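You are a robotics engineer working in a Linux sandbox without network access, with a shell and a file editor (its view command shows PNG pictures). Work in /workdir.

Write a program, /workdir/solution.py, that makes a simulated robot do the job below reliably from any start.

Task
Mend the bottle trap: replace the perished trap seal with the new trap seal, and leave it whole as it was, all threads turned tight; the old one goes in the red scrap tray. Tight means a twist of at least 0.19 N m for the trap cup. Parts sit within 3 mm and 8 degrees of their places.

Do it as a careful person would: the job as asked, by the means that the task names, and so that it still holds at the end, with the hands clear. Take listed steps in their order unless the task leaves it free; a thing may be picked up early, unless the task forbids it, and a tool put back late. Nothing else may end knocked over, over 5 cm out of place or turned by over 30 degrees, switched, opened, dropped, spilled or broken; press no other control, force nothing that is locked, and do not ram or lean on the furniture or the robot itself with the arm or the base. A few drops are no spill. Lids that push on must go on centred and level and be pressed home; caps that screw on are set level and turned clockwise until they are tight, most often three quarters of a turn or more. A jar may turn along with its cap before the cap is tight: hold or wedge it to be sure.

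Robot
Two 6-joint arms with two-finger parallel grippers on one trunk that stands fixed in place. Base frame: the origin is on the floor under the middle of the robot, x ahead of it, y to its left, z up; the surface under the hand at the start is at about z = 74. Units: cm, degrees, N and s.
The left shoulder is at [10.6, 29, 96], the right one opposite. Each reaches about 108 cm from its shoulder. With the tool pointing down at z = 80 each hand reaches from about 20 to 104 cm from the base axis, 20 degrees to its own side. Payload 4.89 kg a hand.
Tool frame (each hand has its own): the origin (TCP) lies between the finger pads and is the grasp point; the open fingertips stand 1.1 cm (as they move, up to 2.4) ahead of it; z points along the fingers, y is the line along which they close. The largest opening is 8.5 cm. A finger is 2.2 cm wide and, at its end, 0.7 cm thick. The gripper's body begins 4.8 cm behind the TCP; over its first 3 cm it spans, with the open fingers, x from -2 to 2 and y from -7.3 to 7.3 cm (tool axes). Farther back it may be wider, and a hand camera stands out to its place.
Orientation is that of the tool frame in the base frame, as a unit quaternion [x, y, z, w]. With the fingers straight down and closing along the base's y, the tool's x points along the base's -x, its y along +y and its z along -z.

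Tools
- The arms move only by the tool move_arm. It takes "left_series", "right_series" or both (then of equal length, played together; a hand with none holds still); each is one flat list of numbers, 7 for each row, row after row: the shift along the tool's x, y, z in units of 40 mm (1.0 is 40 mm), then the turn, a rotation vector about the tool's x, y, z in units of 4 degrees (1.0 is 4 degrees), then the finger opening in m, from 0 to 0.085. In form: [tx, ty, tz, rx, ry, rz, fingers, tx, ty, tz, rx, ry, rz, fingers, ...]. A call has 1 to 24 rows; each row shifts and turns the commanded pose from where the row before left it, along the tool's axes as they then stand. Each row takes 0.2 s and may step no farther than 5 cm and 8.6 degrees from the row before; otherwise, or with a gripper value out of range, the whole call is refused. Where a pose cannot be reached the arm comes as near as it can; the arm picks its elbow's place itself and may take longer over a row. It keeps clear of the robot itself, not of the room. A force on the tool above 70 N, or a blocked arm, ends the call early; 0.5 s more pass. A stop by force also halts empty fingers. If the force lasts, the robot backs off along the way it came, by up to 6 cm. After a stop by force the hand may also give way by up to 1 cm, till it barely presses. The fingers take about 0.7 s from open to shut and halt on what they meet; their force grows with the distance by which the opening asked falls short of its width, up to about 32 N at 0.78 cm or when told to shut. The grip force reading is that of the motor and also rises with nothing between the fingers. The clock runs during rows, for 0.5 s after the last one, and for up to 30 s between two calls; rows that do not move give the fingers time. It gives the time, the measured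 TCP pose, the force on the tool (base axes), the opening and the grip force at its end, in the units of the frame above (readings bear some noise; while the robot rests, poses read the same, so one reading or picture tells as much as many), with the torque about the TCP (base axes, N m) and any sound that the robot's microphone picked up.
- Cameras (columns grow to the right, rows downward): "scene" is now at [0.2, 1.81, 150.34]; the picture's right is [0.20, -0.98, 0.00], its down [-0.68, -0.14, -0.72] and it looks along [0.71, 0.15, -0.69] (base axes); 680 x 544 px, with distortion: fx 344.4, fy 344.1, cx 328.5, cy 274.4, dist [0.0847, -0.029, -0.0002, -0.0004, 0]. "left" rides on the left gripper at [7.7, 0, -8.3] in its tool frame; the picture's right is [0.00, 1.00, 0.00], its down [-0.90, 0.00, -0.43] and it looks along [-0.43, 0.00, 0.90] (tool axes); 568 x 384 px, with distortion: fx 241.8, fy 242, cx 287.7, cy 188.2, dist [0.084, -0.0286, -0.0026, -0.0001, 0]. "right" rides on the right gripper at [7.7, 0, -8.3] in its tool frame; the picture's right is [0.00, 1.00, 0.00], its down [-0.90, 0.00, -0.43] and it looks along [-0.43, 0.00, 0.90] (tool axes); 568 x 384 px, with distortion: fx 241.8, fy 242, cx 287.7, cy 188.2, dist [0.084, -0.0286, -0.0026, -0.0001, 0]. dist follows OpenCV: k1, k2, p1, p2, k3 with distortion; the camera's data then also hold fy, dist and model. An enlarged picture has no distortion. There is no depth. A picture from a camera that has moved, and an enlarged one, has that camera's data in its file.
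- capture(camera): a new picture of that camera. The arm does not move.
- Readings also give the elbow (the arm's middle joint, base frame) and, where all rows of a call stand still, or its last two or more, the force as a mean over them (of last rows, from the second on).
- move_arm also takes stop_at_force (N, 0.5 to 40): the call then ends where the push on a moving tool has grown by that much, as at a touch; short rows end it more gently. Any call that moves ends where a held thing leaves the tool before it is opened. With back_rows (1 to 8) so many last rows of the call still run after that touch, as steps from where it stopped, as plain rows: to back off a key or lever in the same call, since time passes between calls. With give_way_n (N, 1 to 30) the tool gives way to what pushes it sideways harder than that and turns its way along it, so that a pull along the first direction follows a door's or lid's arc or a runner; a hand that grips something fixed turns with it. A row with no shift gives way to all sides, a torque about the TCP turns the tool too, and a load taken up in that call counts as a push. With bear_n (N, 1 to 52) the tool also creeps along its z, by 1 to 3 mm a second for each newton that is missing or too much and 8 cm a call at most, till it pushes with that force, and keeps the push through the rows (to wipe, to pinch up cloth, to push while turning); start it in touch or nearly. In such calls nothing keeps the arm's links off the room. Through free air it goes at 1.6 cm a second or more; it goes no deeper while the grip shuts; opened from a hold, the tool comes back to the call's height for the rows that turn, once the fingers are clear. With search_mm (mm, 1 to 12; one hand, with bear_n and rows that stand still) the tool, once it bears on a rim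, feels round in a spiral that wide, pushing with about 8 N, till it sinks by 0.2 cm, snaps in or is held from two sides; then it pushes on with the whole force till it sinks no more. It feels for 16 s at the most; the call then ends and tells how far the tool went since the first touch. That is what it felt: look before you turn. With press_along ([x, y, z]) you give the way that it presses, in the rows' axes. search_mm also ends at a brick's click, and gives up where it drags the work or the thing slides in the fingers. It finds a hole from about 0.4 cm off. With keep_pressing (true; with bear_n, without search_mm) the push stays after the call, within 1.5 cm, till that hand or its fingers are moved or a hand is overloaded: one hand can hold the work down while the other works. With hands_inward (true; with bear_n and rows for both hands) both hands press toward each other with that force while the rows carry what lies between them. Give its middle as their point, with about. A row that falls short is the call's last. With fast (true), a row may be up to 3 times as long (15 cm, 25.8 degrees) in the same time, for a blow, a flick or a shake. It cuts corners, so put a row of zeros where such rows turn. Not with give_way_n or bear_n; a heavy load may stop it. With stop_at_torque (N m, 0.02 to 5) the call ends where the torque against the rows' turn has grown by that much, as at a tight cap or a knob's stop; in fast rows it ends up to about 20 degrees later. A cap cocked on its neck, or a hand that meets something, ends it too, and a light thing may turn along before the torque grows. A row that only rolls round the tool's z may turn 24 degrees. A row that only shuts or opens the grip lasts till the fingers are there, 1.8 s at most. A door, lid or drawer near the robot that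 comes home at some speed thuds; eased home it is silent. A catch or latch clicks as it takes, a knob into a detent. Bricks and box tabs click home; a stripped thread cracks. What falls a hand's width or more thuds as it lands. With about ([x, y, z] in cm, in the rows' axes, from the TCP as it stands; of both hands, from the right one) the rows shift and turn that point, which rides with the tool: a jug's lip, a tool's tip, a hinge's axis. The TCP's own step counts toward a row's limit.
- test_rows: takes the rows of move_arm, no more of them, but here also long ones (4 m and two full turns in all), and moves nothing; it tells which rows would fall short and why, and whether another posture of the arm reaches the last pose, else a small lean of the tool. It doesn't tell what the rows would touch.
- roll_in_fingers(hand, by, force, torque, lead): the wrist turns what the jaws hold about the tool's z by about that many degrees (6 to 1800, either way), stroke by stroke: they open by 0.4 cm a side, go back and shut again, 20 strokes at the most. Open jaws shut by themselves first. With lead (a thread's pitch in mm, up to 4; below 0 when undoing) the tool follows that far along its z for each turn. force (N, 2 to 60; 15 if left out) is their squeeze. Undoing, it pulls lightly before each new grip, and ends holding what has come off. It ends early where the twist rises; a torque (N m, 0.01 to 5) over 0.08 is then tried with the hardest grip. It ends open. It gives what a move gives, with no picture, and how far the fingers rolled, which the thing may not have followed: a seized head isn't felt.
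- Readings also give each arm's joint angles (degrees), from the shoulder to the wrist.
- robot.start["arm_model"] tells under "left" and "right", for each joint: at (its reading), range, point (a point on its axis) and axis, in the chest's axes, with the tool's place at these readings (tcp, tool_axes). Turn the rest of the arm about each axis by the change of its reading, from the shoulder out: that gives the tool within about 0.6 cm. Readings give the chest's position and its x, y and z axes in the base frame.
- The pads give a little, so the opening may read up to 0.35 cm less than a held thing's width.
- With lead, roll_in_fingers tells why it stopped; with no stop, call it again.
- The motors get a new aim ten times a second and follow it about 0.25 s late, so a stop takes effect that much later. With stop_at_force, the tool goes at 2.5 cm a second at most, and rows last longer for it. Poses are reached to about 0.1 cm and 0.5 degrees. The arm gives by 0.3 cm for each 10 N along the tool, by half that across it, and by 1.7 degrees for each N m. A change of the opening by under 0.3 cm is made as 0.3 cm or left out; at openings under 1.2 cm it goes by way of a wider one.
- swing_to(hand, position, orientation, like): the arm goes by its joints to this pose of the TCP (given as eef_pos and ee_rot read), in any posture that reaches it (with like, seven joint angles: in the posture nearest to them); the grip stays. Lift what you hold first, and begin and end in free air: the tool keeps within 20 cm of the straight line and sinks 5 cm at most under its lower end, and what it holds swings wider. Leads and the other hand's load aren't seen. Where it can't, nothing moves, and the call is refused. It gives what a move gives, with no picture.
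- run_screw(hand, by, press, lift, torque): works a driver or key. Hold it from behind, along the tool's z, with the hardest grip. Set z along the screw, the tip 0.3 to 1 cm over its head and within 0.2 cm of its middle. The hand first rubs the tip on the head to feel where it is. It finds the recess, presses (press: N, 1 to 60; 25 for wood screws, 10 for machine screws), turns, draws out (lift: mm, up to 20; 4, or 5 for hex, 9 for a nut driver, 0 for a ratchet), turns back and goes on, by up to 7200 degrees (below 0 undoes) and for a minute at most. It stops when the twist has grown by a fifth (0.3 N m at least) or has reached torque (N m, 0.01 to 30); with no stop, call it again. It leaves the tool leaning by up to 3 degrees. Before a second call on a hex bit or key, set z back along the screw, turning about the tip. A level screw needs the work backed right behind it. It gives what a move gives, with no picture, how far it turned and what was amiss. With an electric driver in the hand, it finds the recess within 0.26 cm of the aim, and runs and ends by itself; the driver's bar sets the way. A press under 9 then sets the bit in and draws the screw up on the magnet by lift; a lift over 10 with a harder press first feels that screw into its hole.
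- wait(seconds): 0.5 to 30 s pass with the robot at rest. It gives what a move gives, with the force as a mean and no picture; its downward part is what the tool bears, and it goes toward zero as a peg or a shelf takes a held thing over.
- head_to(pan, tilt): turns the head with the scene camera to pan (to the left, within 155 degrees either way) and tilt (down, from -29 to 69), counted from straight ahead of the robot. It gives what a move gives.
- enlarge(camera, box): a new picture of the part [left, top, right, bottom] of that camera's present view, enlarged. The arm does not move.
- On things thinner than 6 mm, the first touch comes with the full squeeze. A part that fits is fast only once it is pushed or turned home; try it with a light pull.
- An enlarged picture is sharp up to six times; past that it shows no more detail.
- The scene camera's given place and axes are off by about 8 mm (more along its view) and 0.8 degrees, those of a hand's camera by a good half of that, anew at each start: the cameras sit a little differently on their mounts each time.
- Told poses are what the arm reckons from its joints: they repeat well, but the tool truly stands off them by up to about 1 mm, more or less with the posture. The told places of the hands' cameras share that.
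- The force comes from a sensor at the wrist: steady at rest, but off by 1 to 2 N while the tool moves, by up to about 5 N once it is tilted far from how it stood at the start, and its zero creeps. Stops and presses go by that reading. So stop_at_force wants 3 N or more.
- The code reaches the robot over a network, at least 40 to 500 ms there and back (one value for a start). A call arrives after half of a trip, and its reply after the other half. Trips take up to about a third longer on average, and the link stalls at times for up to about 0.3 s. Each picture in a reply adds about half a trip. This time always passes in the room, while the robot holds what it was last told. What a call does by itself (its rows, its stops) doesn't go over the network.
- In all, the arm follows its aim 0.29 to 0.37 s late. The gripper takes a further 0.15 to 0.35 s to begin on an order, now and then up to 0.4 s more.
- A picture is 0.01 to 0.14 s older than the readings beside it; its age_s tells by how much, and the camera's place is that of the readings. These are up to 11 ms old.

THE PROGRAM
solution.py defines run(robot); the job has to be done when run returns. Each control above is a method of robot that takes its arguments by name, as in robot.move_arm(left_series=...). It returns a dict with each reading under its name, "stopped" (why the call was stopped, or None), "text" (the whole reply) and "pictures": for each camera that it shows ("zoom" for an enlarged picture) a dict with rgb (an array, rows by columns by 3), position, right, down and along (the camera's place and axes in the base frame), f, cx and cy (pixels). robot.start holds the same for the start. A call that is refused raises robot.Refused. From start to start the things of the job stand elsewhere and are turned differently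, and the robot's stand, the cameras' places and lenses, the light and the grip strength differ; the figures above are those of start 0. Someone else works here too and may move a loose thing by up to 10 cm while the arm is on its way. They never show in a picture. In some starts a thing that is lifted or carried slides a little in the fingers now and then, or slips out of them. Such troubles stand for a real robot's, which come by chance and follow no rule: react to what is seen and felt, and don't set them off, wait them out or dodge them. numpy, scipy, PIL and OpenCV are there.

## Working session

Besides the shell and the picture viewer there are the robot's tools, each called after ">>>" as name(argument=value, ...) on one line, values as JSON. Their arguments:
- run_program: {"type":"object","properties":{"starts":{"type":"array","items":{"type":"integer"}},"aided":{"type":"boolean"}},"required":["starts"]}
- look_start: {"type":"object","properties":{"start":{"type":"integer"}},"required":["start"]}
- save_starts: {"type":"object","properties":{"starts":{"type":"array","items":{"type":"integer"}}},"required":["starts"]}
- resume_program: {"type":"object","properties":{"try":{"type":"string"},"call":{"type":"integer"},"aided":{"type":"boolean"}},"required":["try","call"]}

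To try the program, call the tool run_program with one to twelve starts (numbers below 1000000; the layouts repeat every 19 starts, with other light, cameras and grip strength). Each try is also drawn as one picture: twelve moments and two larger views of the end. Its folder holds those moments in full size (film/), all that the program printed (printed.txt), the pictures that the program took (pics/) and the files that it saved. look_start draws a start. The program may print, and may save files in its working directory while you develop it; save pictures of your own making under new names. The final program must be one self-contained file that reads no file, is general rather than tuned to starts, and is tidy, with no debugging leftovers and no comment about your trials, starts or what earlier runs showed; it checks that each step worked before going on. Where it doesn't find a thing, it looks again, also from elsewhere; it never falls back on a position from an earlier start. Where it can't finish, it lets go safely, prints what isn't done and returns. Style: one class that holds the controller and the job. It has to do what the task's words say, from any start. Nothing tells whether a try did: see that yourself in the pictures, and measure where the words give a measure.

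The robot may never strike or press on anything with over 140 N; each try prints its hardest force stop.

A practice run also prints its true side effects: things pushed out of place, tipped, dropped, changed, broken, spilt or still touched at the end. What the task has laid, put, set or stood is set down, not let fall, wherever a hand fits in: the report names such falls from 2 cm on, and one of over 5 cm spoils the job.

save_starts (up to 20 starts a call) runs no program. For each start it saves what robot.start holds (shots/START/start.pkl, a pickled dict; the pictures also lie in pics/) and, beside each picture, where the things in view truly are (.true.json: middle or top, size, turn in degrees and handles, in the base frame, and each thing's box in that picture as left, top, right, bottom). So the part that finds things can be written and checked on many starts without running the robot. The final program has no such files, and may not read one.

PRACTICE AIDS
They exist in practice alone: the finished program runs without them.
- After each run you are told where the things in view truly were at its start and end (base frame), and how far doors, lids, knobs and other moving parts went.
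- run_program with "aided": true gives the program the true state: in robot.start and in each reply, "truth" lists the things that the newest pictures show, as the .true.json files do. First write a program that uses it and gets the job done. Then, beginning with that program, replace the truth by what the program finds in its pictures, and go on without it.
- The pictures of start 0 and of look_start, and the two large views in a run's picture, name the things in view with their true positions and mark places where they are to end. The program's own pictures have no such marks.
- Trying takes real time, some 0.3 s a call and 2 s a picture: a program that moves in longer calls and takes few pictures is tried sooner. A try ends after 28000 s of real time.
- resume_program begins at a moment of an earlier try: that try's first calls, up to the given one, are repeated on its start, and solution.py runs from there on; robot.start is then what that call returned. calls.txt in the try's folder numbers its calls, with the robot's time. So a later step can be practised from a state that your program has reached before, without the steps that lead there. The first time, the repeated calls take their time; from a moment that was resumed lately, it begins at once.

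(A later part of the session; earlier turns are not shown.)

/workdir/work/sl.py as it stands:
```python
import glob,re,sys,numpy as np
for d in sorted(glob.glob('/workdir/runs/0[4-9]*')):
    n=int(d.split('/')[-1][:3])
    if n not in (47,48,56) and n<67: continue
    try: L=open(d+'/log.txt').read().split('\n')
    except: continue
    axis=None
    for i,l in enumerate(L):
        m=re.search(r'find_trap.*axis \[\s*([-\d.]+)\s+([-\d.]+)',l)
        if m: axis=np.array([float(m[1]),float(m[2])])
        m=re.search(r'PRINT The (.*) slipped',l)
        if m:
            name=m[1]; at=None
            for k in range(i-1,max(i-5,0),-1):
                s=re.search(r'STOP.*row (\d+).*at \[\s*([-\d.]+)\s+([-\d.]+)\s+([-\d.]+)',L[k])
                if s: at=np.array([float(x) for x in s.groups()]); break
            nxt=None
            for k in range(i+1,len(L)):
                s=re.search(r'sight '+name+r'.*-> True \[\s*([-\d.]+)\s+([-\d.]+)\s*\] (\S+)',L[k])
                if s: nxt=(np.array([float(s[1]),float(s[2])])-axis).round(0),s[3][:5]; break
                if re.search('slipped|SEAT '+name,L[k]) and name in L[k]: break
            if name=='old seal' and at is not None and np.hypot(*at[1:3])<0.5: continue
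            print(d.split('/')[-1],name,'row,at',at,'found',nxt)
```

>>> run_program(starts=[176,184,185,186,187,188,189,190,191,192,193,194], aided=true)

```text
start 176: the program ran to its end; ended at 546 s after 324 calls; force stops 0; side effects: none; picture: runs/069_start176/film.png
truly, at the start (base frame, cm): new trap seal middle [72.7, -1.3, 74.4], turned 137.0 degrees; trap cup middle [63.5, 10.0, 84.7], turned -90.0 degrees; red scrap tray top [66.5, -17.0, 74.4], turned -90.0 degrees; scrap tray middle [66.5, -17.0, 75.2], turned -90.0 degrees
truly, at the end (base frame, cm): trap cup middle [63.5, 10.0, 84.8], turned -42.0 degrees; perished trap seal middle [66.5, -17.1, 74.8], turned -140.0 degrees; red scrap tray top [66.5, -17.0, 74.4], turned -90.0 degrees; leaflet middle [93.5, 18.0, 87.3], turned -94.0 degrees; scrap tray middle [66.5, -17.0, 75.2], turned -90.0 degrees
The sieve slipped from the fingers.
The old seal slipped from the fingers.
The old seal is not in the tray yet.
The trap is mended.

start 184: the program ran to its end; ended at 530 s after 287 calls; force stops 0; side effects: none; picture: runs/069_start184/film.png
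truly, at the start (base frame, cm): new trap seal middle [63.3, -6.3, 74.4], turned 149.0 degrees; trap cup middle [73.5, 5.0, 84.7], turned -90.0 degrees; red scrap tray top [76.5, -22.0, 74.4], turned -90.0 degrees
truly, at the end (base frame, cm): new trap seal middle [73.5, 4.9, 83.2], turned 144.0 degrees; trap cup middle [73.5, 5.0, 84.8], turned -80.0 degrees; perished trap seal middle [76.3, -21.9, 74.8], turned -103.0 degrees; red scrap tray top [76.5, -22.0, 74.4], turned -90.0 degrees; leaflet middle [99.9, -1.1, 87.3], turned -77.0 degrees; scrap tray middle [76.5, -22.0, 75.2], turned -90.0 degrees
The new seal was not where it had been seen.
The trap is mended.

start 185: the program ran to its end; ended at 473 s after 260 calls; force stops 0; side effects: none; picture: runs/069_start185/film.png
truly, at the start (base frame, cm): new trap seal middle [82.8, 14.3, 74.4], turned 136.0 degrees; trap cup middle [68.5, 20.0, 84.7], turned -90.0 degrees; red scrap tray top [71.5, -7.0, 74.4], turned -90.0 degrees; scrap tray middle [71.5, -7.0, 75.2], turned -90.0 degrees
truly, at the end (base frame, cm): trap cup middle [68.5, 20.0, 84.8], turned -38.0 degrees; perished trap seal middle [71.4, -7.0, 74.8], turned -88.0 degrees; red scrap tray top [71.5, -7.0, 74.4], turned -90.0 degrees; leaflet middle [100.7, 17.6, 87.3], turned -94.0 degrees; scrap tray middle [71.5, -7.0, 75.2], turned -90.0 degrees
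The trap is mended.

start 186: the program ran to its end; ended at 517 s after 260 calls; force stops 0; side effects: none; picture: runs/069_start186/film.png
truly, at the start (base frame, cm): new trap seal middle [64.0, -8.1, 74.4], turned -121.0 degrees; trap cup middle [68.5, 5.0, 84.7], turned -90.0 degrees; red scrap tray top [71.5, -22.0, 74.4], turned -90.0 degrees; scrap tray middle [71.5, -22.0, 75.2], turned -90.0 degrees
truly, at the end (base frame, cm): new trap seal middle [68.5, 5.0, 83.2], turned -122.0 degrees; trap cup middle [68.5, 5.0, 84.8], turned -78.0 degrees; perished trap seal middle [71.7, -22.0, 74.8], turned -95.0 degrees; red scrap tray top [71.5, -22.0, 74.4], turned -90.0 degrees; leaflet middle [97.4, 11.0, 87.3], turned -85.0 degrees; scrap tray middle [71.5, -22.0, 75.2], turned -90.0 degrees
The trap is mended.

start 187: the program ran to its end; ended at 659 s after 339 calls; force stops 0; side effects: none; picture: runs/069_start187/film.png
truly, at the start (base frame, cm): new trap seal middle [52.5, 6.8, 74.4], turned -164.0 degrees; trap cup middle [63.5, 5.0, 84.7], turned -90.0 degrees; red scrap tray top [66.5, -22.0, 74.4], turned -90.0 degrees; scrap tray middle [66.5, -22.0, 75.2], turned -90.0 degrees
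truly, at the end (base frame, cm): new trap seal middle [63.5, 5.0, 83.2], turned -167.0 degrees; trap cup middle [63.5, 5.0, 84.8], turned -127.0 degrees; perished trap seal middle [66.4, -22.2, 74.8], turned -101.0 degrees; red scrap tray top [66.5, -22.0, 74.4], turned -90.0 degrees; leaflet middle [93.8, -2.8, 87.3], turned -105.0 degrees; scrap tray middle [66.5, -22.0, 75.2], turned -90.0 degrees
The cup slipped from the fingers.
The cup slipped from the fingers.
The cup slipped from the fingers.
The trap is mended.

start 188: the program ran to its end; ended at 718 s after 353 calls; force stops 0; side effects: none; picture: runs/069_start188/film.png
truly, at the start (base frame, cm): new trap seal middle [63.7, 28.0, 74.4], turned 17.0 degrees; trap cup middle [68.5, 20.0, 84.7], turned -90.0 degrees; red scrap tray top [71.4, 3.1, 74.4], turned 124.0 degrees; scrap tray middle [71.4, 3.1, 75.2], turned 124.0 degrees
truly, at the end (base frame, cm): trap cup middle [68.5, 20.0, 84.8], turned 165.0 degrees; perished trap seal middle [71.3, 3.0, 74.8], turned -51.0 degrees; red scrap tray top [71.4, 3.1, 74.4], turned 124.0 degrees; scrap tray middle [71.4, 3.1, 75.2], turned 124.0 degrees; leaflet middle [96.8, 22.8, 87.3], turned -84.0 degrees
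The cup slipped from the fingers.
The cup slipped from the fingers.
The cup is not the right way up.
The trap is mended.

start 189: the program ran to its end; ended at 523 s after 277 calls; force stops 0; side effects: none; picture: runs/069_start189/film.png
truly, at the start (base frame, cm): new trap seal middle [69.3, 2.2, 74.4], turned -106.0 degrees; trap cup middle [73.5, 15.0, 84.7], turned -90.0 degrees; red scrap tray top [76.5, -12.0, 74.4], turned -90.0 degrees
truly, at the end (base frame, cm): trap cup middle [73.5, 15.0, 84.8], turned -42.0 degrees; perished trap seal middle [76.4, -12.0, 74.8], turned -89.0 degrees; red scrap tray top [76.5, -12.0, 74.4], turned -90.0 degrees; leaflet middle [103.8, 6.6, 87.3], turned -107.0 degrees; scrap tray middle [76.5, -12.0, 75.2], turned -90.0 degrees
The new seal was not where it had been seen.
The trap is mended.

start 190: the program ran to its end; ended at 508 s after 286 calls; force stops 0; side effects: none; picture: runs/069_start190/film.png
truly, at the start (base frame, cm): new trap seal middle [79.0, 31.2, 74.4], turned 6.0 degrees; trap cup middle [78.5, 20.0, 84.7], turned -90.0 degrees; red scrap tray top [81.5, -7.0, 74.4], turned -90.0 degrees; scrap tray middle [81.5, -7.0, 75.2], turned -90.0 degrees
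truly, at the end (base frame, cm): trap cup middle [78.5, 20.0, 84.8], turned -62.0 degrees; perished trap seal middle [82.1, -7.4, 74.8], turned -99.0 degrees; red scrap tray top [81.5, -7.0, 74.4], turned -90.0 degrees; leaflet middle [105.2, 11.5, 87.3], turned -76.0 degrees; scrap tray middle [81.5, -7.0, 75.2], turned -90.0 degrees
The cup was not where it had been seen.
The trap is mended.

start 191: the program ran to its end; ended at 469 s after 260 calls; force stops 0; side effects: none; picture: runs/069_start191/film.png
truly, at the start (base frame, cm): new trap seal middle [54.4, -6.5, 74.4], turned 73.0 degrees; trap cup middle [58.5, 5.0, 84.7], turned -90.0 degrees; red scrap tray top [61.5, -22.0, 74.4], turned -90.0 degrees; scrap tray middle [61.5, -22.0, 75.2], turned -90.0 degrees
truly, at the end (base frame, cm): new trap seal middle [58.6, 5.0, 83.2], turned 82.0 degrees; trap cup middle [58.5, 5.0, 84.8], turned -73.0 degrees; perished trap seal middle [61.5, -21.9, 74.8], turned -100.0 degrees; red scrap tray top [61.5, -22.0, 74.4], turned -90.0 degrees; leaflet middle [80.7, -2.7, 87.3], turned -92.0 degrees; scrap tray middle [61.5, -22.0, 75.2], turned -90.0 degrees
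The trap is mended.

start 192: the program ran to its end; ended at 678 s after 380 calls; force stops 0; side effects: none; picture: runs/069_start192/film.png
truly, at the start (base frame, cm): new trap seal middle [55.0, -7.4, 74.4], turned -87.0 degrees; trap cup middle [63.5, 10.0, 84.7], turned -90.0 degrees; red scrap tray top [66.5, -17.0, 74.4], turned -90.0 degrees; leaflet middle [87.9, 12.5, 87.3], turned -79.0 degrees; scrap tray middle [66.5, -17.0, 75.2], turned -90.0 degrees
truly, at the end (base frame, cm): trap cup middle [63.5, 10.0, 84.8], turned -139.0 degrees; perished trap seal middle [66.6, -17.0, 74.8], turned -95.0 degrees; red scrap tray top [66.5, -17.0, 74.4], turned -90.0 degrees; leaflet middle [87.9, 12.5, 87.3], turned -79.0 degrees; scrap tray middle [66.5, -17.0, 75.2], turned -90.0 degrees
The cup slipped from the fingers.
The new seal slipped from the fingers.
The new seal is not on its seat yet.
The cup is not the right way up.
The cup slipped from the fingers.
The cup is not the right way up.
The cup is not the right way up.
The trap is mended.

start 193: the program ran to its end; ended at 483 s after 260 calls; force stops 0; side effects: none; picture: runs/069_start193/film.png
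truly, at the start (base frame, cm): new trap seal middle [78.6, -13.7, 74.4], turned 85.0 degrees; trap cup middle [78.5, 0.0, 84.7], turned -90.0 degrees; red scrap tray top [81.5, -27.0, 74.4], turned -90.0 degrees
truly, at the end (base frame, cm): new trap seal middle [78.5, 0.0, 83.2], turned 91.0 degrees; trap cup middle [78.5, 0.0, 84.8], turned -52.0 degrees; perished trap seal middle [81.4, -27.0, 74.8], turned -104.0 degrees; red scrap tray top [81.5, -27.0, 74.4], turned -90.0 degrees; scrap tray middle [81.5, -27.0, 75.2], turned -90.0 degrees; leaflet middle [113.6, 1.2, 87.3], turned -79.0 degrees
The trap is mended.

start 194: the program ran to its end; ended at 579 s after 266 calls; force stops 0; side effects: none; picture: runs/069_start194/film.png
truly, at the start (base frame, cm): new trap seal middle [75.2, -0.1, 74.4], turned 176.0 degrees; trap cup middle [73.5, 15.0, 84.7], turned -90.0 degrees; red scrap tray top [64.7, -5.8, 74.4], turned -86.0 degrees; scrap tray middle [64.7, -5.8, 75.2], turned -86.0 degrees
truly, at the end (base frame, cm): trap cup middle [73.5, 15.0, 84.8], turned -37.0 degrees; perished trap seal middle [64.7, -5.9, 74.8], turned -89.0 degrees; red scrap tray top [64.7, -5.8, 74.4], turned -86.0 degrees; scrap tray middle [64.7, -5.8, 75.2], turned -86.0 degrees; leaflet middle [105.5, 7.6, 87.3], turned -105.0 degrees
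The trap is mended.
```

```bash
cd /workdir; cat > work/sm.sh <<'EOF'
#!/bin/bash
# sm.sh RUN : one line per start
for d in /workdir/runs/$(printf %03d $1)_*; do echo $(basename $d) "probes" $(grep -E " probe " $d/log.txt | awk '{print $4}' | tr '\n' ' ') $(grep -E "SEAT (new|sieve)" $d/log.txt | sed 's/.*SEAT//' | tr -s ' ' | tr '\n' ' ') $(grep TWIST $d/log.txt) $(grep -c EXC $d/log.txt); done
EOF
chmod +x work/sm.sh; work/sm.sh 69; python work/sl.py | grep 069
```

```text
069_start176 probes 14.08 13.46 11.79 13.48 14.93 14.01 new seal [-0.06 0.03 9.2 ] tilt 0 sieve [ 0.14 0.03 11.5 ] tilt 0 TWIST 0.32 0
069_start184 probes 14.05 13.48 11.77 13.48 14.94 14.03 new seal [0. 0.05 9.2 ] tilt 0 sieve [ 0. -0.05 11.5 ] tilt 0 TWIST 0.32 0
069_start185 probes 14.04 13.46 11.79 13.45 14.94 14.06 new seal [0. 0.03 9.2 ] tilt 0 sieve [ 0.1 -0.07 11.5 ] tilt 0 TWIST 0.36 0
069_start186 probes 14.04 13.49 11.78 13.49 14.94 14.03 new seal [-0.07 -0.07 9.2 ] tilt 0 sieve [-0.07 -0.07 11.5 ] tilt 0 TWIST 0.34 0
069_start187 probes 14.03 14.92 13.46 11.78 13.46 13.46 13.47 14.92 14.03 new seal [ 0.03 -0.02 9.2 ] tilt 0 sieve [-0.07 -0.12 11.5 ] tilt 0 TWIST 0.35 0
069_start188 probes 13.96 14.91 13.44 11.75 13.46 13.46 14.93 14.02 new seal [0.13 0.04 9.2 ] tilt 0 sieve [ 0.03 -0.06 11.5 ] tilt 0 TWIST 0.32 0
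069_start189 probes 14.02 13.46 11.76 13.46 14.89 14.01 new seal [-0.12 -0.05 9.2 ] tilt 0 sieve [-0.02 -0.15 11.5 ] tilt 0 TWIST 0.33 0
069_start190 probes 14.08 13.49 11.79 13.49 14.95 14.05 new seal [-0.04 -0.01 9.2 ] tilt 0 sieve [-0.14 -0.11 11.5 ] tilt 0 TWIST 0.32 0
069_start191 probes 14.12 13.47 11.78 13.47 14.94 14.02 new seal [ 0.09 -0.06 9.2 ] tilt 0 sieve [-0.01 -0.16 11.5 ] tilt 0 TWIST 0.33 0
069_start192 probes 14.02 13.49 11.80 13.48 14.94 14.06 new seal [-0. -0.01 9.2 ] tilt 0 sieve [-0. -0.11 11.5 ] tilt 0 TWIST 0.31 0
069_start193 probes 14.08 13.45 11.77 13.46 14.92 14.02 new seal [ 0. -0.02 9.2 ] tilt 0 sieve [ 0. -0.02 11.5 ] tilt 0 TWIST 0.33 0
069_start194 probes 13.98 13.44 11.76 13.46 14.94 14.05 new seal [0.13 0.03 9.2 ] tilt 0 sieve [ 0.03 -0.07 11.5 ] tilt 0 TWIST 0.31 0
069_start176 sieve row,at [ 11.    -5.98 -10.46  17.93] found (array([ -8., -38.]), 'None')
069_start187 cup row,at [ 7.   -1.59 -2.71 21.54] found (array([ -8., -14.]), 'None')
069_start187 cup row,at [  5.    -8.16 -13.76  12.85] found (array([ -8., -14.]), 'None')
069_start187 cup row,at [16.   -3.06 -4.91 21.44] found (array([ -9., -39.]), 'None')
069_start188 cup row,at [ 5.   -0.06  0.05 21.52] found (array([ 8., 14.]), 'None')
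069_start188 cup row,at [ 6.    8.02 13.89 15.32] found (array([ 3., 12.]), '20')
069_start192 cup row,at [18.   -2.79 15.81  7.78] found (array([-10.,   6.]), 'None')
069_start192 new seal row,at [16.   -0.91 -5.37 16.47] found (array([ -5., -11.]), 'None')
069_start192 cup row,at [ 1.   -3.41 19.7  13.64] found (array([-6., 15.]), '60')
```

>>> run_program(starts=[195,196,197,198,199,200,201,202,203,204,205,206], aided=true)

```text
start 195: the program ran to its end; ended at 517 s after 259 calls; force stops 0; side effects: none; picture: runs/070_start195/film.png
truly, at the start (base frame, cm): new trap seal middle [72.7, -1.3, 74.4], turned 137.0 degrees; trap cup middle [63.5, 10.0, 84.7], turned -90.0 degrees; red scrap tray top [66.5, -17.0, 74.4], turned -90.0 degrees; scrap tray middle [66.5, -17.0, 75.2], turned -90.0 degrees
truly, at the end (base frame, cm): trap cup middle [63.5, 10.0, 84.8], turned -44.0 degrees; perished trap seal middle [66.5, -17.1, 74.8], turned -95.0 degrees; red scrap tray top [66.5, -17.0, 74.4], turned -90.0 degrees; leaflet middle [93.5, 18.0, 87.3], turned -94.0 degrees; scrap tray middle [66.5, -17.0, 75.2], turned -90.0 degrees
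The trap is mended.

start 196: the program ran to its end; ended at 469 s after 260 calls; force stops 0; side effects: none; picture: runs/070_start196/film.png
truly, at the start (base frame, cm): new trap seal middle [62.8, 3.8, 74.4], turned -92.0 degrees; trap cup middle [73.5, 10.0, 84.7], turned -90.0 degrees; red scrap tray top [76.5, -17.0, 74.4], turned -90.0 degrees
truly, at the end (base frame, cm): trap cup middle [73.5, 10.0, 84.8], turned -41.0 degrees; perished trap seal middle [77.0, -17.2, 74.8], turned -92.0 degrees; red scrap tray top [76.5, -17.0, 74.4], turned -90.0 degrees; leaflet middle [107.3, 10.5, 87.3], turned -83.0 degrees; scrap tray middle [76.5, -17.0, 75.2], turned -90.0 degrees
The trap is mended.

start 197: the program ran to its end; ended at 581 s after 286 calls; force stops 0; side effects: none; picture: runs/070_start197/film.png
truly, at the start (base frame, cm): new trap seal middle [48.5, -1.4, 74.4], turned 109.0 degrees; trap cup middle [58.5, 0.0, 84.7], turned -90.0 degrees; red scrap tray top [61.5, -27.0, 74.4], turned -90.0 degrees; scrap tray middle [61.5, -27.0, 75.2], turned -90.0 degrees; leaflet middle [81.4, -13.5, 87.3], turned -96.0 degrees
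truly, at the end (base frame, cm): new trap seal middle [58.5, 0.0, 83.2], turned 104.0 degrees; trap cup middle [58.5, 0.0, 84.8], turned -68.0 degrees; perished trap seal middle [61.3, -27.1, 74.8], turned -85.0 degrees; red scrap tray top [61.5, -27.0, 74.4], turned -90.0 degrees; leaflet middle [81.4, -13.5, 87.3], turned -96.0 degrees; scrap tray middle [61.5, -27.0, 75.2], turned -90.0 degrees
The new seal was not where it had been seen.
The trap is mended.

start 198: the program ran to its end; ended at 475 s after 260 calls; force stops 0; side effects: none; picture: runs/070_start198/film.png
truly, at the start (base frame, cm): new trap seal middle [59.8, 26.9, 74.4], turned -28.0 degrees; trap cup middle [63.5, 15.0, 84.7], turned -90.0 degrees; red scrap tray top [66.5, -12.0, 74.4], turned -90.0 degrees; scrap tray middle [66.5, -12.0, 75.2], turned -90.0 degrees
truly, at the end (base frame, cm): trap cup middle [63.5, 15.0, 84.8], turned -89.0 degrees; perished trap seal middle [66.6, -12.1, 74.8], turned -92.0 degrees; red scrap tray top [66.5, -12.0, 74.4], turned -90.0 degrees; scrap tray middle [66.5, -12.0, 75.2], turned -90.0 degrees; leaflet middle [96.9, 27.0, 87.3], turned -92.0 degrees
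The trap is mended.

start 199: the program ran to its end; ended at 526 s after 265 calls; force stops 0; side effects: none; picture: runs/070_start199/film.png
truly, at the start (base frame, cm): new trap seal middle [87.3, 23.6, 74.4], turned 39.0 degrees; trap cup middle [78.5, 20.0, 84.7], turned -90.0 degrees; red scrap tray top [84.2, 5.7, 74.4], turned 41.0 degrees
truly, at the end (base frame, cm): trap cup middle [78.5, 20.0, 84.8], turned -38.0 degrees; perished trap seal middle [84.3, 5.5, 74.8], turned -151.0 degrees; red scrap tray top [84.2, 5.7, 74.4], turned 41.0 degrees; scrap tray middle [84.2, 5.7, 75.2], turned 41.0 degrees; leaflet middle [107.7, 17.9, 87.3], turned -101.0 degrees
The trap is mended.

start 200: the program ran to its end; ended at 489 s after 261 calls; force stops 0; side effects: none; picture: runs/070_start200/film.png
truly, at the start (base frame, cm): new trap seal middle [52.9, -8.2, 74.4], turned -108.0 degrees; trap cup middle [58.5, 5.0, 84.7], turned -90.0 degrees; red scrap tray top [61.5, -22.0, 74.4], turned -90.0 degrees; leaflet middle [78.9, 13.1, 87.3], turned -99.0 degrees; scrap tray middle [61.5, -22.0, 75.2], turned -90.0 degrees
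truly, at the end (base frame, cm): new trap seal middle [58.5, 5.0, 83.2], turned -110.0 degrees; trap cup middle [58.5, 5.0, 84.8], turned -74.0 degrees; perished trap seal middle [61.5, -22.2, 74.8], turned -101.0 degrees; red scrap tray top [61.5, -22.0, 74.4], turned -90.0 degrees; leaflet middle [78.9, 13.1, 87.3], turned -99.0 degrees; scrap tray middle [61.5, -22.0, 75.2], turned -90.0 degrees
The trap is mended.

start 201: the program ran to its end; ended at 687 s after 317 calls; force stops 0; side effects: none; picture: runs/070_start201/film.png
truly, at the start (base frame, cm): new trap seal middle [55.6, -12.9, 74.4], turned 86.0 degrees; trap cup middle [63.5, 0.0, 84.7], turned -90.0 degrees; red scrap tray top [66.5, -27.0, 74.4], turned -90.0 degrees; scrap tray middle [66.5, -27.0, 75.2], turned -90.0 degrees; leaflet middle [84.4, -2.9, 87.3], turned -90.0 degrees
truly, at the end (base frame, cm): new trap seal middle [63.5, -0.1, 83.2], turned 91.0 degrees; trap cup middle [63.5, 0.0, 84.8], turned -76.0 degrees; perished trap seal middle [66.5, -27.1, 74.8], turned -77.0 degrees; red scrap tray top [66.5, -27.0, 74.4], turned -90.0 degrees; leaflet middle [84.4, -2.9, 87.3], turned -90.0 degrees; scrap tray middle [66.5, -27.0, 75.2], turned -90.0 degrees
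The old seal slipped from the fingers.
The old seal is not in the tray yet.
The old seal slipped from the fingers.
The old seal is not in the tray yet.
The trap is mended.

start 202: the program ran to its end; ended at 511 s after 264 calls; force stops 0; side effects: none; picture: runs/070_start202/film.png
truly, at the start (base frame, cm): new trap seal middle [84.2, 4.2, 74.4], turned -89.0 degrees; trap cup middle [73.5, 5.0, 84.7], turned -90.0 degrees; red scrap tray top [76.5, -22.0, 74.4], turned -90.0 degrees
truly, at the end (base frame, cm): new trap seal middle [73.5, 4.9, 83.2], turned -89.0 degrees; trap cup middle [73.5, 5.0, 84.8], turned -94.0 degrees; perished trap seal middle [76.4, -22.0, 74.8], turned -85.0 degrees; red scrap tray top [76.5, -22.0, 74.4], turned -90.0 degrees; leaflet middle [106.7, 10.4, 87.3], turned -90.0 degrees; scrap tray middle [76.5, -22.0, 75.2], turned -90.0 degrees
The trap is mended.

start 203: the program ran to its end; ended at 498 s after 260 calls; force stops 0; side effects: none; picture: runs/070_start203/film.png
truly, at the start (base frame, cm): new trap seal middle [63.3, -6.3, 74.4], turned 149.0 degrees; trap cup middle [73.5, 5.0, 84.7], turned -90.0 degrees; red scrap tray top [76.5, -22.0, 74.4], turned -90.0 degrees
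truly, at the end (base frame, cm): new trap seal middle [73.5, 5.0, 83.2], turned 148.0 degrees; trap cup middle [73.5, 5.0, 84.8], turned -83.0 degrees; perished trap seal middle [76.5, -22.0, 74.8], turned -91.0 degrees; red scrap tray top [76.5, -22.0, 74.4], turned -90.0 degrees; leaflet middle [99.9, -1.1, 87.3], turned -77.0 degrees; scrap tray middle [76.5, -22.0, 75.2], turned -90.0 degrees
The trap is mended.

start 204: the program ran to its end; ended at 482 s after 260 calls; force stops 0; side effects: none; picture: runs/070_start204/film.png
truly, at the start (base frame, cm): new trap seal middle [82.8, 14.3, 74.4], turned 136.0 degrees; trap cup middle [68.5, 20.0, 84.7], turned -90.0 degrees; red scrap tray top [71.5, -7.0, 74.4], turned -90.0 degrees; scrap tray middle [71.5, -7.0, 75.2], turned -90.0 degrees
truly, at the end (base frame, cm): trap cup middle [68.5, 20.0, 84.8], turned -40.0 degrees; perished trap seal middle [71.5, -7.1, 74.8], turned -87.0 degrees; red scrap tray top [71.5, -7.0, 74.4], turned -90.0 degrees; leaflet middle [100.7, 17.6, 87.3], turned -94.0 degrees; scrap tray middle [71.5, -7.0, 75.2], turned -90.0 degrees
The trap is mended.

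start 205: the program ran to its end; ended at 539 s after 283 calls; force stops 0; side effects: none; picture: runs/070_start205/film.png
truly, at the start (base frame, cm): new trap seal middle [64.0, -8.1, 74.4], turned -121.0 degrees; trap cup middle [68.5, 5.0, 84.7], turned -90.0 degrees; red scrap tray top [71.5, -22.0, 74.4], turned -90.0 degrees; scrap tray middle [71.5, -22.0, 75.2], turned -90.0 degrees
truly, at the end (base frame, cm): new trap seal middle [68.6, 5.0, 83.2], turned -124.0 degrees; trap cup middle [68.5, 5.0, 84.8], turned -76.0 degrees; perished trap seal middle [71.8, -22.0, 74.8], turned -63.0 degrees; red scrap tray top [71.5, -22.0, 74.4], turned -90.0 degrees; leaflet middle [97.4, 11.0, 87.3], turned -85.0 degrees; scrap tray middle [71.5, -22.0, 75.2], turned -90.0 degrees
The old seal slipped from the fingers.
The old seal is not in the tray yet.
The trap is mended.

start 206: the program ran to its end; ended at 480 s after 261 calls; force stops 0; side effects: none; picture: runs/070_start206/film.png
truly, at the start (base frame, cm): new trap seal middle [52.5, 6.8, 74.4], turned -164.0 degrees; trap cup middle [63.5, 5.0, 84.7], turned -90.0 degrees; red scrap tray top [66.5, -22.0, 74.4], turned -90.0 degrees; scrap tray middle [66.5, -22.0, 75.2], turned -90.0 degrees
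truly, at the end (base frame, cm): new trap seal middle [63.4, 5.0, 83.2], turned -175.0 degrees; trap cup middle [63.5, 5.0, 84.8], turned -68.0 degrees; perished trap seal middle [66.5, -22.1, 74.8], turned -94.0 degrees; red scrap tray top [66.5, -22.0, 74.4], turned -90.0 degrees; leaflet middle [93.8, -2.8, 87.3], turned -105.0 degrees; scrap tray middle [66.5, -22.0, 75.2], turned -90.0 degrees
The trap is mended.
```

```bash
cd /workdir; work/sm.sh 70 | cut -c1-170; cp work/main.py work/main_v70.py; cp work/main.py solution.py; python -m pyflakes solution.py 2>&1 | head; grep -nE "truth|open\(|import " solution.py; awk 'length>140' solution.py | wc -l; cat work/h6.py
```

```text
070_start195 probes 14.02 13.48 11.80 13.50 14.93 14.03 new seal [-0.03 0.03 9.2 ] tilt 0 sieve [-0.13 0.03 11.5 ] tilt 0 TWIST 0.33 0
070_start196 probes 14.03 13.49 11.79 13.49 14.93 14.05 new seal [-0.05 -0.07 9.2 ] tilt 0 sieve [-0.05 -0.17 11.5 ] tilt 0 TWIST 0.28 0
070_start197 probes 13.96 13.49 11.80 13.51 14.95 14.05 new seal [ 0.07 -0.1 9.2 ] tilt 0 sieve [ 0.17 0. 11.5 ] tilt 0 TWIST 0.36 0
070_start198 probes 14.04 13.48 11.80 13.46 14.93 14.03 new seal [-0.09 -0.01 9.2 ] tilt 0 sieve [ 0.01 -0.11 11.5 ] tilt 0 TWIST 0.32 0
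070_start199 probes 14.07 13.47 11.79 13.46 14.93 14.03 new seal [-0.02 0.05 9.2 ] tilt 0 sieve [-0.02 -0.05 11.5 ] tilt 0 TWIST 0.33 0
070_start200 probes 14.02 13.47 11.79 13.48 14.95 14.05 new seal [ 0.02 -0.02 9.2 ] tilt 0 sieve [-0.08 -0.02 11.5 ] tilt 0 TWIST 0.32 0
070_start201 probes 14.04 13.45 11.77 13.48 14.91 14.03 new seal [ 0.05 -0.17 9.2 ] tilt 0 sieve [ 0.15 -0.17 11.5 ] tilt 0 TWIST 0.35 0
070_start202 probes 14.03 13.46 11.78 13.46 14.91 14.02 new seal [-0. -0.11 9.2 ] tilt 0 sieve [-0. -0.01 11.5 ] tilt 0 TWIST 0.33 0
070_start203 probes 13.97 13.47 11.77 13.47 14.91 14.04 new seal [-0.01 0.05 9.2 ] tilt 0 sieve [-0.01 -0.05 11.5 ] tilt 0 TWIST 0.33 0
070_start204 probes 14.05 13.44 11.77 13.46 14.91 14.02 new seal [-0. 0.04 9.2 ] tilt 0 sieve [-0. -0.06 11.5 ] tilt 0 TWIST 0.33 0
070_start205 probes 14.00 13.49 11.80 13.49 14.95 14.04 new seal [ 0.1 -0.01 9.2 ] tilt 0 sieve [-0. -0.11 11.5 ] tilt 0 TWIST 0.29 0
070_start206 probes 14.09 13.46 11.76 13.48 14.92 14.02 new seal [-0.13 -0.06 9.2 ] tilt 0 sieve [ 0.07 -0.06 11.5 ] tilt 0 TWIST 0.33 0
python3.13: No module named pyflakes
3:from types import SimpleNamespace
5:import cv2
6:import numpy as np
7:from scipy.spatial.transform import Rotation
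0

# ---- old seal pull experiments
_rng = np.random.default_rng()
def _tr(m, seal):
    _truth.pop(_names[seal.name], None); _grab(m); p, t = _t(seal)
    return p - [*m.axis, m.table], t
def _z(m, seal):
    p, t = _tr(m, seal); return '%.2f(%s)' % (p[2] - m.height(), t)
def pull(m, v, turn):
    seal, note = m.old_seal, []
    m.over_trap(6.0, turn)
    m.move(m.at(m.axis, 11.05), step=1.0, stop_at_force=8)
    m.fingers({2: 4.1}.get(v, 3.5)); note += ['h%.2f' % m.height(), 'w%.2f' % m.width(), 'ff%.0f' % m.reading('finger_force'), _z(m, seal)]
    if v in (1, 2):
        m.move(m.at(m.axis, 12.6), step=4.6); note += ['up', _z(m, seal), 'F%.0f' % m.reading('force')[2]]
        m.move(m.at(m.axis, 11.2), step=0.12, stop_at_force=30); note += ['down h%.2f' % m.height(), _z(m, seal), 'F%.0f' % m.reading('force')[2]]
        if v == 2: m.fingers(3.5)
    m.aim(m.at(m.axis, 15.5), step=4.6)
    m.aim(m.at(m.axis, 14.3))
    m.play(); note += ['pulled h%.2f' % m.height(), _z(m, seal)]
    m.move(m.at(m.axis, 12.9), step=0.4, stop_at_force=25)
    m.move(m.at(m.axis, seal.carry)); note += ['end', _z(m, seal)]
    m.held = seal
    return note
def run(robot):
    m = Mender(robot)
    try:
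        m.find_trap(); m.take_off(m.cup); m.take_off(m.sieve)
        seal = m.old_seal
        for k in range(6):
            v = VARIANTS[k % len(VARIANTS)]
            note = pull(m, v, 0.0)
            held = m.holds()
            _p('RES V', v, held, *note)
            if held: m.set_aside()
            for a in range(6):
                line = m.askew(seal) if not held else None
                if line is not None:
                    m.unhook_seal(seal, line); held = m.holds(); _p('RES    unhook', held, _z(m, seal))
                    if held: m.set_aside()
                    continue
                if not held and m.press_seal() is not None: break
                m.pick(seal); m.hang_seal(); held = m.holds()
                if held: m.set_aside()
    except Exception:
        _p(_tb.format_exc())
VARIANTS = [1, 0, 2]
```

>>> run_program(starts=[1000,1001,1002,1003,1004,1005,1006,1007,1008,1009,1010,1011])

```text
start 1000: the program ran to its end; ended at 487 s after 258 calls; force stops 0; side effects: none; picture: runs/071_start1000/film.png
truly, at the start (base frame, cm): new trap seal middle [84.2, 4.2, 74.4], turned -89.0 degrees; trap cup middle [73.5, 5.0, 84.7], turned -90.0 degrees; red scrap tray top [76.5, -22.0, 74.4], turned -90.0 degrees; scrap tray middle [76.5, -22.0, 75.2], turned -90.0 degrees
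truly, at the end (base frame, cm): new trap seal middle [73.4, 5.0, 83.2], turned -81.0 degrees; trap cup middle [73.5, 5.0, 84.8], turned -61.0 degrees; perished trap seal middle [76.5, -22.2, 74.8], turned -92.0 degrees; red scrap tray top [76.5, -22.0, 74.4], turned -90.0 degrees; leaflet middle [106.7, 10.4, 87.3], turned -90.0 degrees; scrap tray middle [76.5, -22.0, 75.2], turned -90.0 degrees
The trap is mended.

start 1001: the program ran to its end; ended at 495 s after 258 calls; force stops 0; side effects: none; picture: runs/071_start1001/film.png
truly, at the start (base frame, cm): new trap seal middle [63.3, -6.3, 74.4], turned 149.0 degrees; trap cup middle [73.5, 5.0, 84.7], turned -90.0 degrees; red scrap tray top [76.5, -22.0, 74.4], turned -90.0 degrees; scrap tray middle [76.5, -22.0, 75.2], turned -90.0 degrees
truly, at the end (base frame, cm): new trap seal middle [73.6, 5.1, 83.2], turned 148.0 degrees; trap cup middle [73.5, 5.0, 84.8], turned -78.0 degrees; perished trap seal middle [76.7, -22.0, 74.8], turned -89.0 degrees; red scrap tray top [76.5, -22.0, 74.4], turned -90.0 degrees; leaflet middle [99.9, -1.1, 87.3], turned -77.0 degrees; scrap tray middle [76.5, -22.0, 75.2], turned -90.0 degrees
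The trap is mended.

start 1002: the program ran to its end; ended at 497 s after 263 calls; force stops 0; side effects: none; picture: runs/071_start1002/film.png
truly, at the start (base frame, cm): new trap seal middle [82.8, 14.3, 74.4], turned 136.0 degrees; trap cup middle [68.5, 20.0, 84.7], turned -90.0 degrees; red scrap tray top [71.5, -7.0, 74.4], turned -90.0 degrees; scrap tray middle [71.5, -7.0, 75.2], turned -90.0 degrees
truly, at the end (base frame, cm): new trap seal middle [68.5, 20.0, 83.2], turned 137.0 degrees; hair sieve middle [68.5, 19.9, 85.5], turned -104.0 degrees; trap cup middle [68.5, 20.0, 84.8], turned -38.0 degrees; perished trap seal middle [71.6, -7.2, 74.8], turned -87.0 degrees; red scrap tray top [71.5, -7.0, 74.4], turned -90.0 degrees; leaflet middle [100.7, 17.6, 87.3], turned -94.0 degrees; scrap tray middle [71.5, -7.0, 75.2], turned -90.0 degrees
The trap is mended.

start 1003: the program ran to its end; ended at 591 s after 293 calls; force stops 0; side effects: none; picture: runs/071_start1003/film.png
truly, at the start (base frame, cm): new trap seal middle [64.0, -8.1, 74.4], turned -121.0 degrees; trap cup middle [68.5, 5.0, 84.7], turned -90.0 degrees; red scrap tray top [71.5, -22.0, 74.4], turned -90.0 degrees; scrap tray middle [71.5, -22.0, 75.2], turned -90.0 degrees
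truly, at the end (base frame, cm): new trap seal middle [68.6, 5.0, 83.2], turned -119.0 degrees; trap cup middle [68.5, 5.0, 84.8], turned -177.0 degrees; perished trap seal middle [71.5, -22.1, 74.8], turned -95.0 degrees; red scrap tray top [71.5, -22.0, 74.4], turned -90.0 degrees; leaflet middle [97.4, 11.0, 87.3], turned -85.0 degrees; scrap tray middle [71.5, -22.0, 75.2], turned -90.0 degrees
The cup slipped from the fingers.
The cup is not the right way up.
The trap is mended.

start 1004: the program ran to its end; ended at 530 s after 285 calls; force stops 0; side effects: none; picture: runs/071_start1004/film.png
truly, at the start (base frame, cm): new trap seal middle [52.5, 6.8, 74.4], turned -164.0 degrees; trap cup middle [63.5, 5.0, 84.7], turned -90.0 degrees; red scrap tray top [66.5, -22.0, 74.4], turned -90.0 degrees; scrap tray middle [66.5, -22.0, 75.2], turned -90.0 degrees
truly, at the end (base frame, cm): new trap seal middle [63.5, 5.0, 83.2], turned -165.0 degrees; trap cup middle [63.5, 5.0, 84.8], turned -66.0 degrees; perished trap seal middle [66.7, -22.2, 74.8], turned 175.0 degrees; red scrap tray top [66.5, -22.0, 74.4], turned -90.0 degrees; leaflet middle [93.8, -2.8, 87.3], turned -105.0 degrees; scrap tray middle [66.5, -22.0, 75.2], turned -90.0 degrees
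The old seal slipped from the fingers.
The old seal is not in the tray yet.
The trap is mended.

start 1005: the program ran to its end; ended at 497 s after 255 calls; force stops 0; side effects: none; picture: runs/071_start1005/film.png
truly, at the start (base frame, cm): new trap seal middle [63.7, 28.0, 74.4], turned 17.0 degrees; trap cup middle [68.5, 20.0, 84.7], turned -90.0 degrees; red scrap tray top [71.4, 3.1, 74.4], turned 124.0 degrees
truly, at the end (base frame, cm): new trap seal middle [68.5, 20.0, 83.2], turned 20.0 degrees; hair sieve middle [68.5, 20.0, 85.5], turned -82.0 degrees; trap cup middle [68.5, 20.0, 84.8], turned -74.0 degrees; perished trap seal middle [71.4, 2.9, 74.8], turned -50.0 degrees; red scrap tray top [71.4, 3.1, 74.4], turned 124.0 degrees; scrap tray middle [71.4, 3.1, 75.2], turned 124.0 degrees; leaflet middle [96.8, 22.8, 87.3], turned -84.0 degrees
The trap is mended.

start 1006: the program ran to its end; ended at 655 s after 340 calls; force stops 0; side effects: none; picture: runs/071_start1006/film.png
truly, at the start (base frame, cm): new trap seal middle [69.3, 2.2, 74.4], turned -106.0 degrees; trap cup middle [73.5, 15.0, 84.7], turned -90.0 degrees; red scrap tray top [76.5, -12.0, 74.4], turned -90.0 degrees; scrap tray middle [76.5, -12.0, 75.2], turned -90.0 degrees
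truly, at the end (base frame, cm): new trap seal middle [73.5, 14.9, 83.2], turned -120.0 degrees; hair sieve middle [73.4, 14.9, 85.5], turned -72.0 degrees; trap cup middle [73.5, 15.0, 84.8], turned 179.0 degrees; perished trap seal middle [76.6, -12.3, 74.8], turned -89.0 degrees; red scrap tray top [76.5, -12.0, 74.4], turned -90.0 degrees; leaflet middle [103.8, 6.6, 87.3], turned -107.0 degrees; scrap tray middle [76.5, -12.0, 75.2], turned -90.0 degrees
The cup slipped from the fingers.
The sieve slipped from the fingers.
The cup is not the right way up.
The cup is not the right way up.
The trap is mended.

start 1007: the program ran to its end; ended at 649 s after 371 calls; force stops 0; side effects: none; picture: runs/071_start1007/film.png
truly, at the start (base frame, cm): new trap seal middle [79.0, 31.2, 74.4], turned 6.0 degrees; trap cup middle [78.5, 20.0, 84.7], turned -90.0 degrees; red scrap tray top [81.5, -7.0, 74.4], turned -90.0 degrees
truly, at the end (base frame, cm): new trap seal middle [78.6, 20.0, 83.2], turned 0.0 degrees; hair sieve middle [78.5, 19.9, 85.5], turned -96.0 degrees; trap cup middle [78.5, 20.0, 84.8], turned -23.0 degrees; perished trap seal middle [82.0, -7.3, 74.8], turned -100.0 degrees; red scrap tray top [81.5, -7.0, 74.4], turned -90.0 degrees; leaflet middle [105.2, 11.5, 87.3], turned -76.0 degrees; scrap tray middle [81.5, -7.0, 75.2], turned -90.0 degrees
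The cup slipped from the fingers.
The cup slipped from the fingers.
The cup is not the right way up.
The cup slipped from the fingers.
The cup is not the right way up.
The cup slipped from the fingers.
The trap is mended.

start 1008: the program ran to its end; ended at 516 s after 260 calls; force stops 0; side effects: none; picture: runs/071_start1008/film.png
truly, at the start (base frame, cm): new trap seal middle [54.4, -6.5, 74.4], turned 73.0 degrees; trap cup middle [58.5, 5.0, 84.7], turned -90.0 degrees; red scrap tray top [61.5, -22.0, 74.4], turned -90.0 degrees; scrap tray middle [61.5, -22.0, 75.2], turned -90.0 degrees; leaflet middle [80.7, -2.7, 87.3], turned -92.0 degrees
truly, at the end (base frame, cm): new trap seal middle [58.5, 5.0, 83.2], turned 63.0 degrees; trap cup middle [58.5, 5.0, 84.8], turned -75.0 degrees; perished trap seal middle [61.6, -22.2, 74.8], turned -100.0 degrees; red scrap tray top [61.5, -22.0, 74.4], turned -90.0 degrees; leaflet middle [80.7, -2.7, 87.3], turned -92.0 degrees; scrap tray middle [61.5, -22.0, 75.2], turned -90.0 degrees
The trap is mended.

start 1009: the program ran to its end; ended at 474 s after 265 calls; force stops 0; side effects: none; picture: runs/071_start1009/film.png
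truly, at the start (base frame, cm): new trap seal middle [55.0, -7.4, 74.4], turned -87.0 degrees; trap cup middle [63.5, 10.0, 84.7], turned -90.0 degrees; red scrap tray top [66.5, -17.0, 74.4], turned -90.0 degrees; scrap tray middle [66.5, -17.0, 75.2], turned -90.0 degrees; leaflet middle [87.9, 12.5, 87.3], turned -79.0 degrees
truly, at the end (base frame, cm): trap cup middle [63.5, 10.0, 84.8], turned -105.0 degrees; perished trap seal middle [66.6, -17.0, 74.8], turned -95.0 degrees; red scrap tray top [66.5, -17.0, 74.4], turned -90.0 degrees; leaflet middle [87.9, 12.5, 87.3], turned -79.0 degrees; scrap tray middle [66.5, -17.0, 75.2], turned -90.0 degrees
The trap is mended.

start 1010: the program ran to its end; ended at 482 s after 256 calls; force stops 0; side effects: none; picture: runs/071_start1010/film.png
truly, at the start (base frame, cm): new trap seal middle [78.6, -13.7, 74.4], turned 85.0 degrees; trap cup middle [78.5, 0.0, 84.7], turned -90.0 degrees; red scrap tray top [81.5, -27.0, 74.4], turned -90.0 degrees; scrap tray middle [81.5, -27.0, 75.2], turned -90.0 degrees
truly, at the end (base frame, cm): new trap seal middle [78.6, 0.0, 83.2], turned 93.0 degrees; trap cup middle [78.5, 0.0, 84.8], turned -55.0 degrees; perished trap seal middle [81.6, -27.0, 74.8], turned -88.0 degrees; red scrap tray top [81.5, -27.0, 74.4], turned -90.0 degrees; scrap tray middle [81.5, -27.0, 75.2], turned -90.0 degrees; leaflet middle [113.6, 1.2, 87.3], turned -79.0 degrees
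The trap is mended.

start 1011: the program ran to its end; ended at 525 s after 283 calls; force stops 0; side effects: none; picture: runs/071_start1011/film.png
truly, at the start (base frame, cm): new trap seal middle [75.2, -0.1, 74.4], turned 176.0 degrees; trap cup middle [73.5, 15.0, 84.7], turned -90.0 degrees; red scrap tray top [64.7, -5.8, 74.4], turned -86.0 degrees; scrap tray middle [64.7, -5.8, 75.2], turned -86.0 degrees
truly, at the end (base frame, cm): new trap seal middle [73.6, 15.0, 83.2], turned -180.0 degrees; hair sieve middle [73.5, 14.9, 85.5], turned -98.0 degrees; trap cup middle [73.5, 15.0, 84.8], turned 150.0 degrees; perished trap seal middle [64.8, -5.9, 74.8], turned -89.0 degrees; red scrap tray top [64.7, -5.8, 74.4], turned -86.0 degrees; scrap tray middle [64.7, -5.8, 75.2], turned -86.0 degrees; leaflet middle [105.5, 7.6, 87.3], turned -105.0 degrees
The cup slipped from the fingers.
The trap is mended.
```

```bash
cd /workdir; tail -22 runs/071_start1009/calls.txt | cut -c1-260; ls runs/071_start1009/pics | tail -30
```

```text
244 443.8 s move_arm
245 445.1 s move_arm
246 448.3 s move_arm
247 450.2 s move_arm
248 451.5 s move_arm
249 452.8 s move_arm
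250 454.1 s move_arm
251 455.4 s move_arm
252 456.7 s move_arm
253 457.9 s move_arm
254 459.2 s move_arm
255 460.5 s move_arm
256 461.8 s move_arm
257 462.9 s move_arm
258 463.8 s move_arm
259 465.2 s move_arm
260 466.5 s move_arm
261 468.0 s move_arm
262 470.8 s move_arm
263 471.6 s move_arm
264 472.9 s move_arm
265 474.2 s move_arm
140_left.json
140_left.png
144_left.json
144_left.png
148_left.json
148_left.png
150_left.json
150_left.png
152_left.json
152_left.png
157_left.json
157_left.png
167_left.json
167_left.png
169_left.json
169_left.png
171_left.json
171_left.png
179_left.json
179_left.png
181_left.json
181_left.png
184_left.json
184_left.png
200_left.json
200_left.png
202_left.json
202_left.png
205_left.json
205_left.png
```

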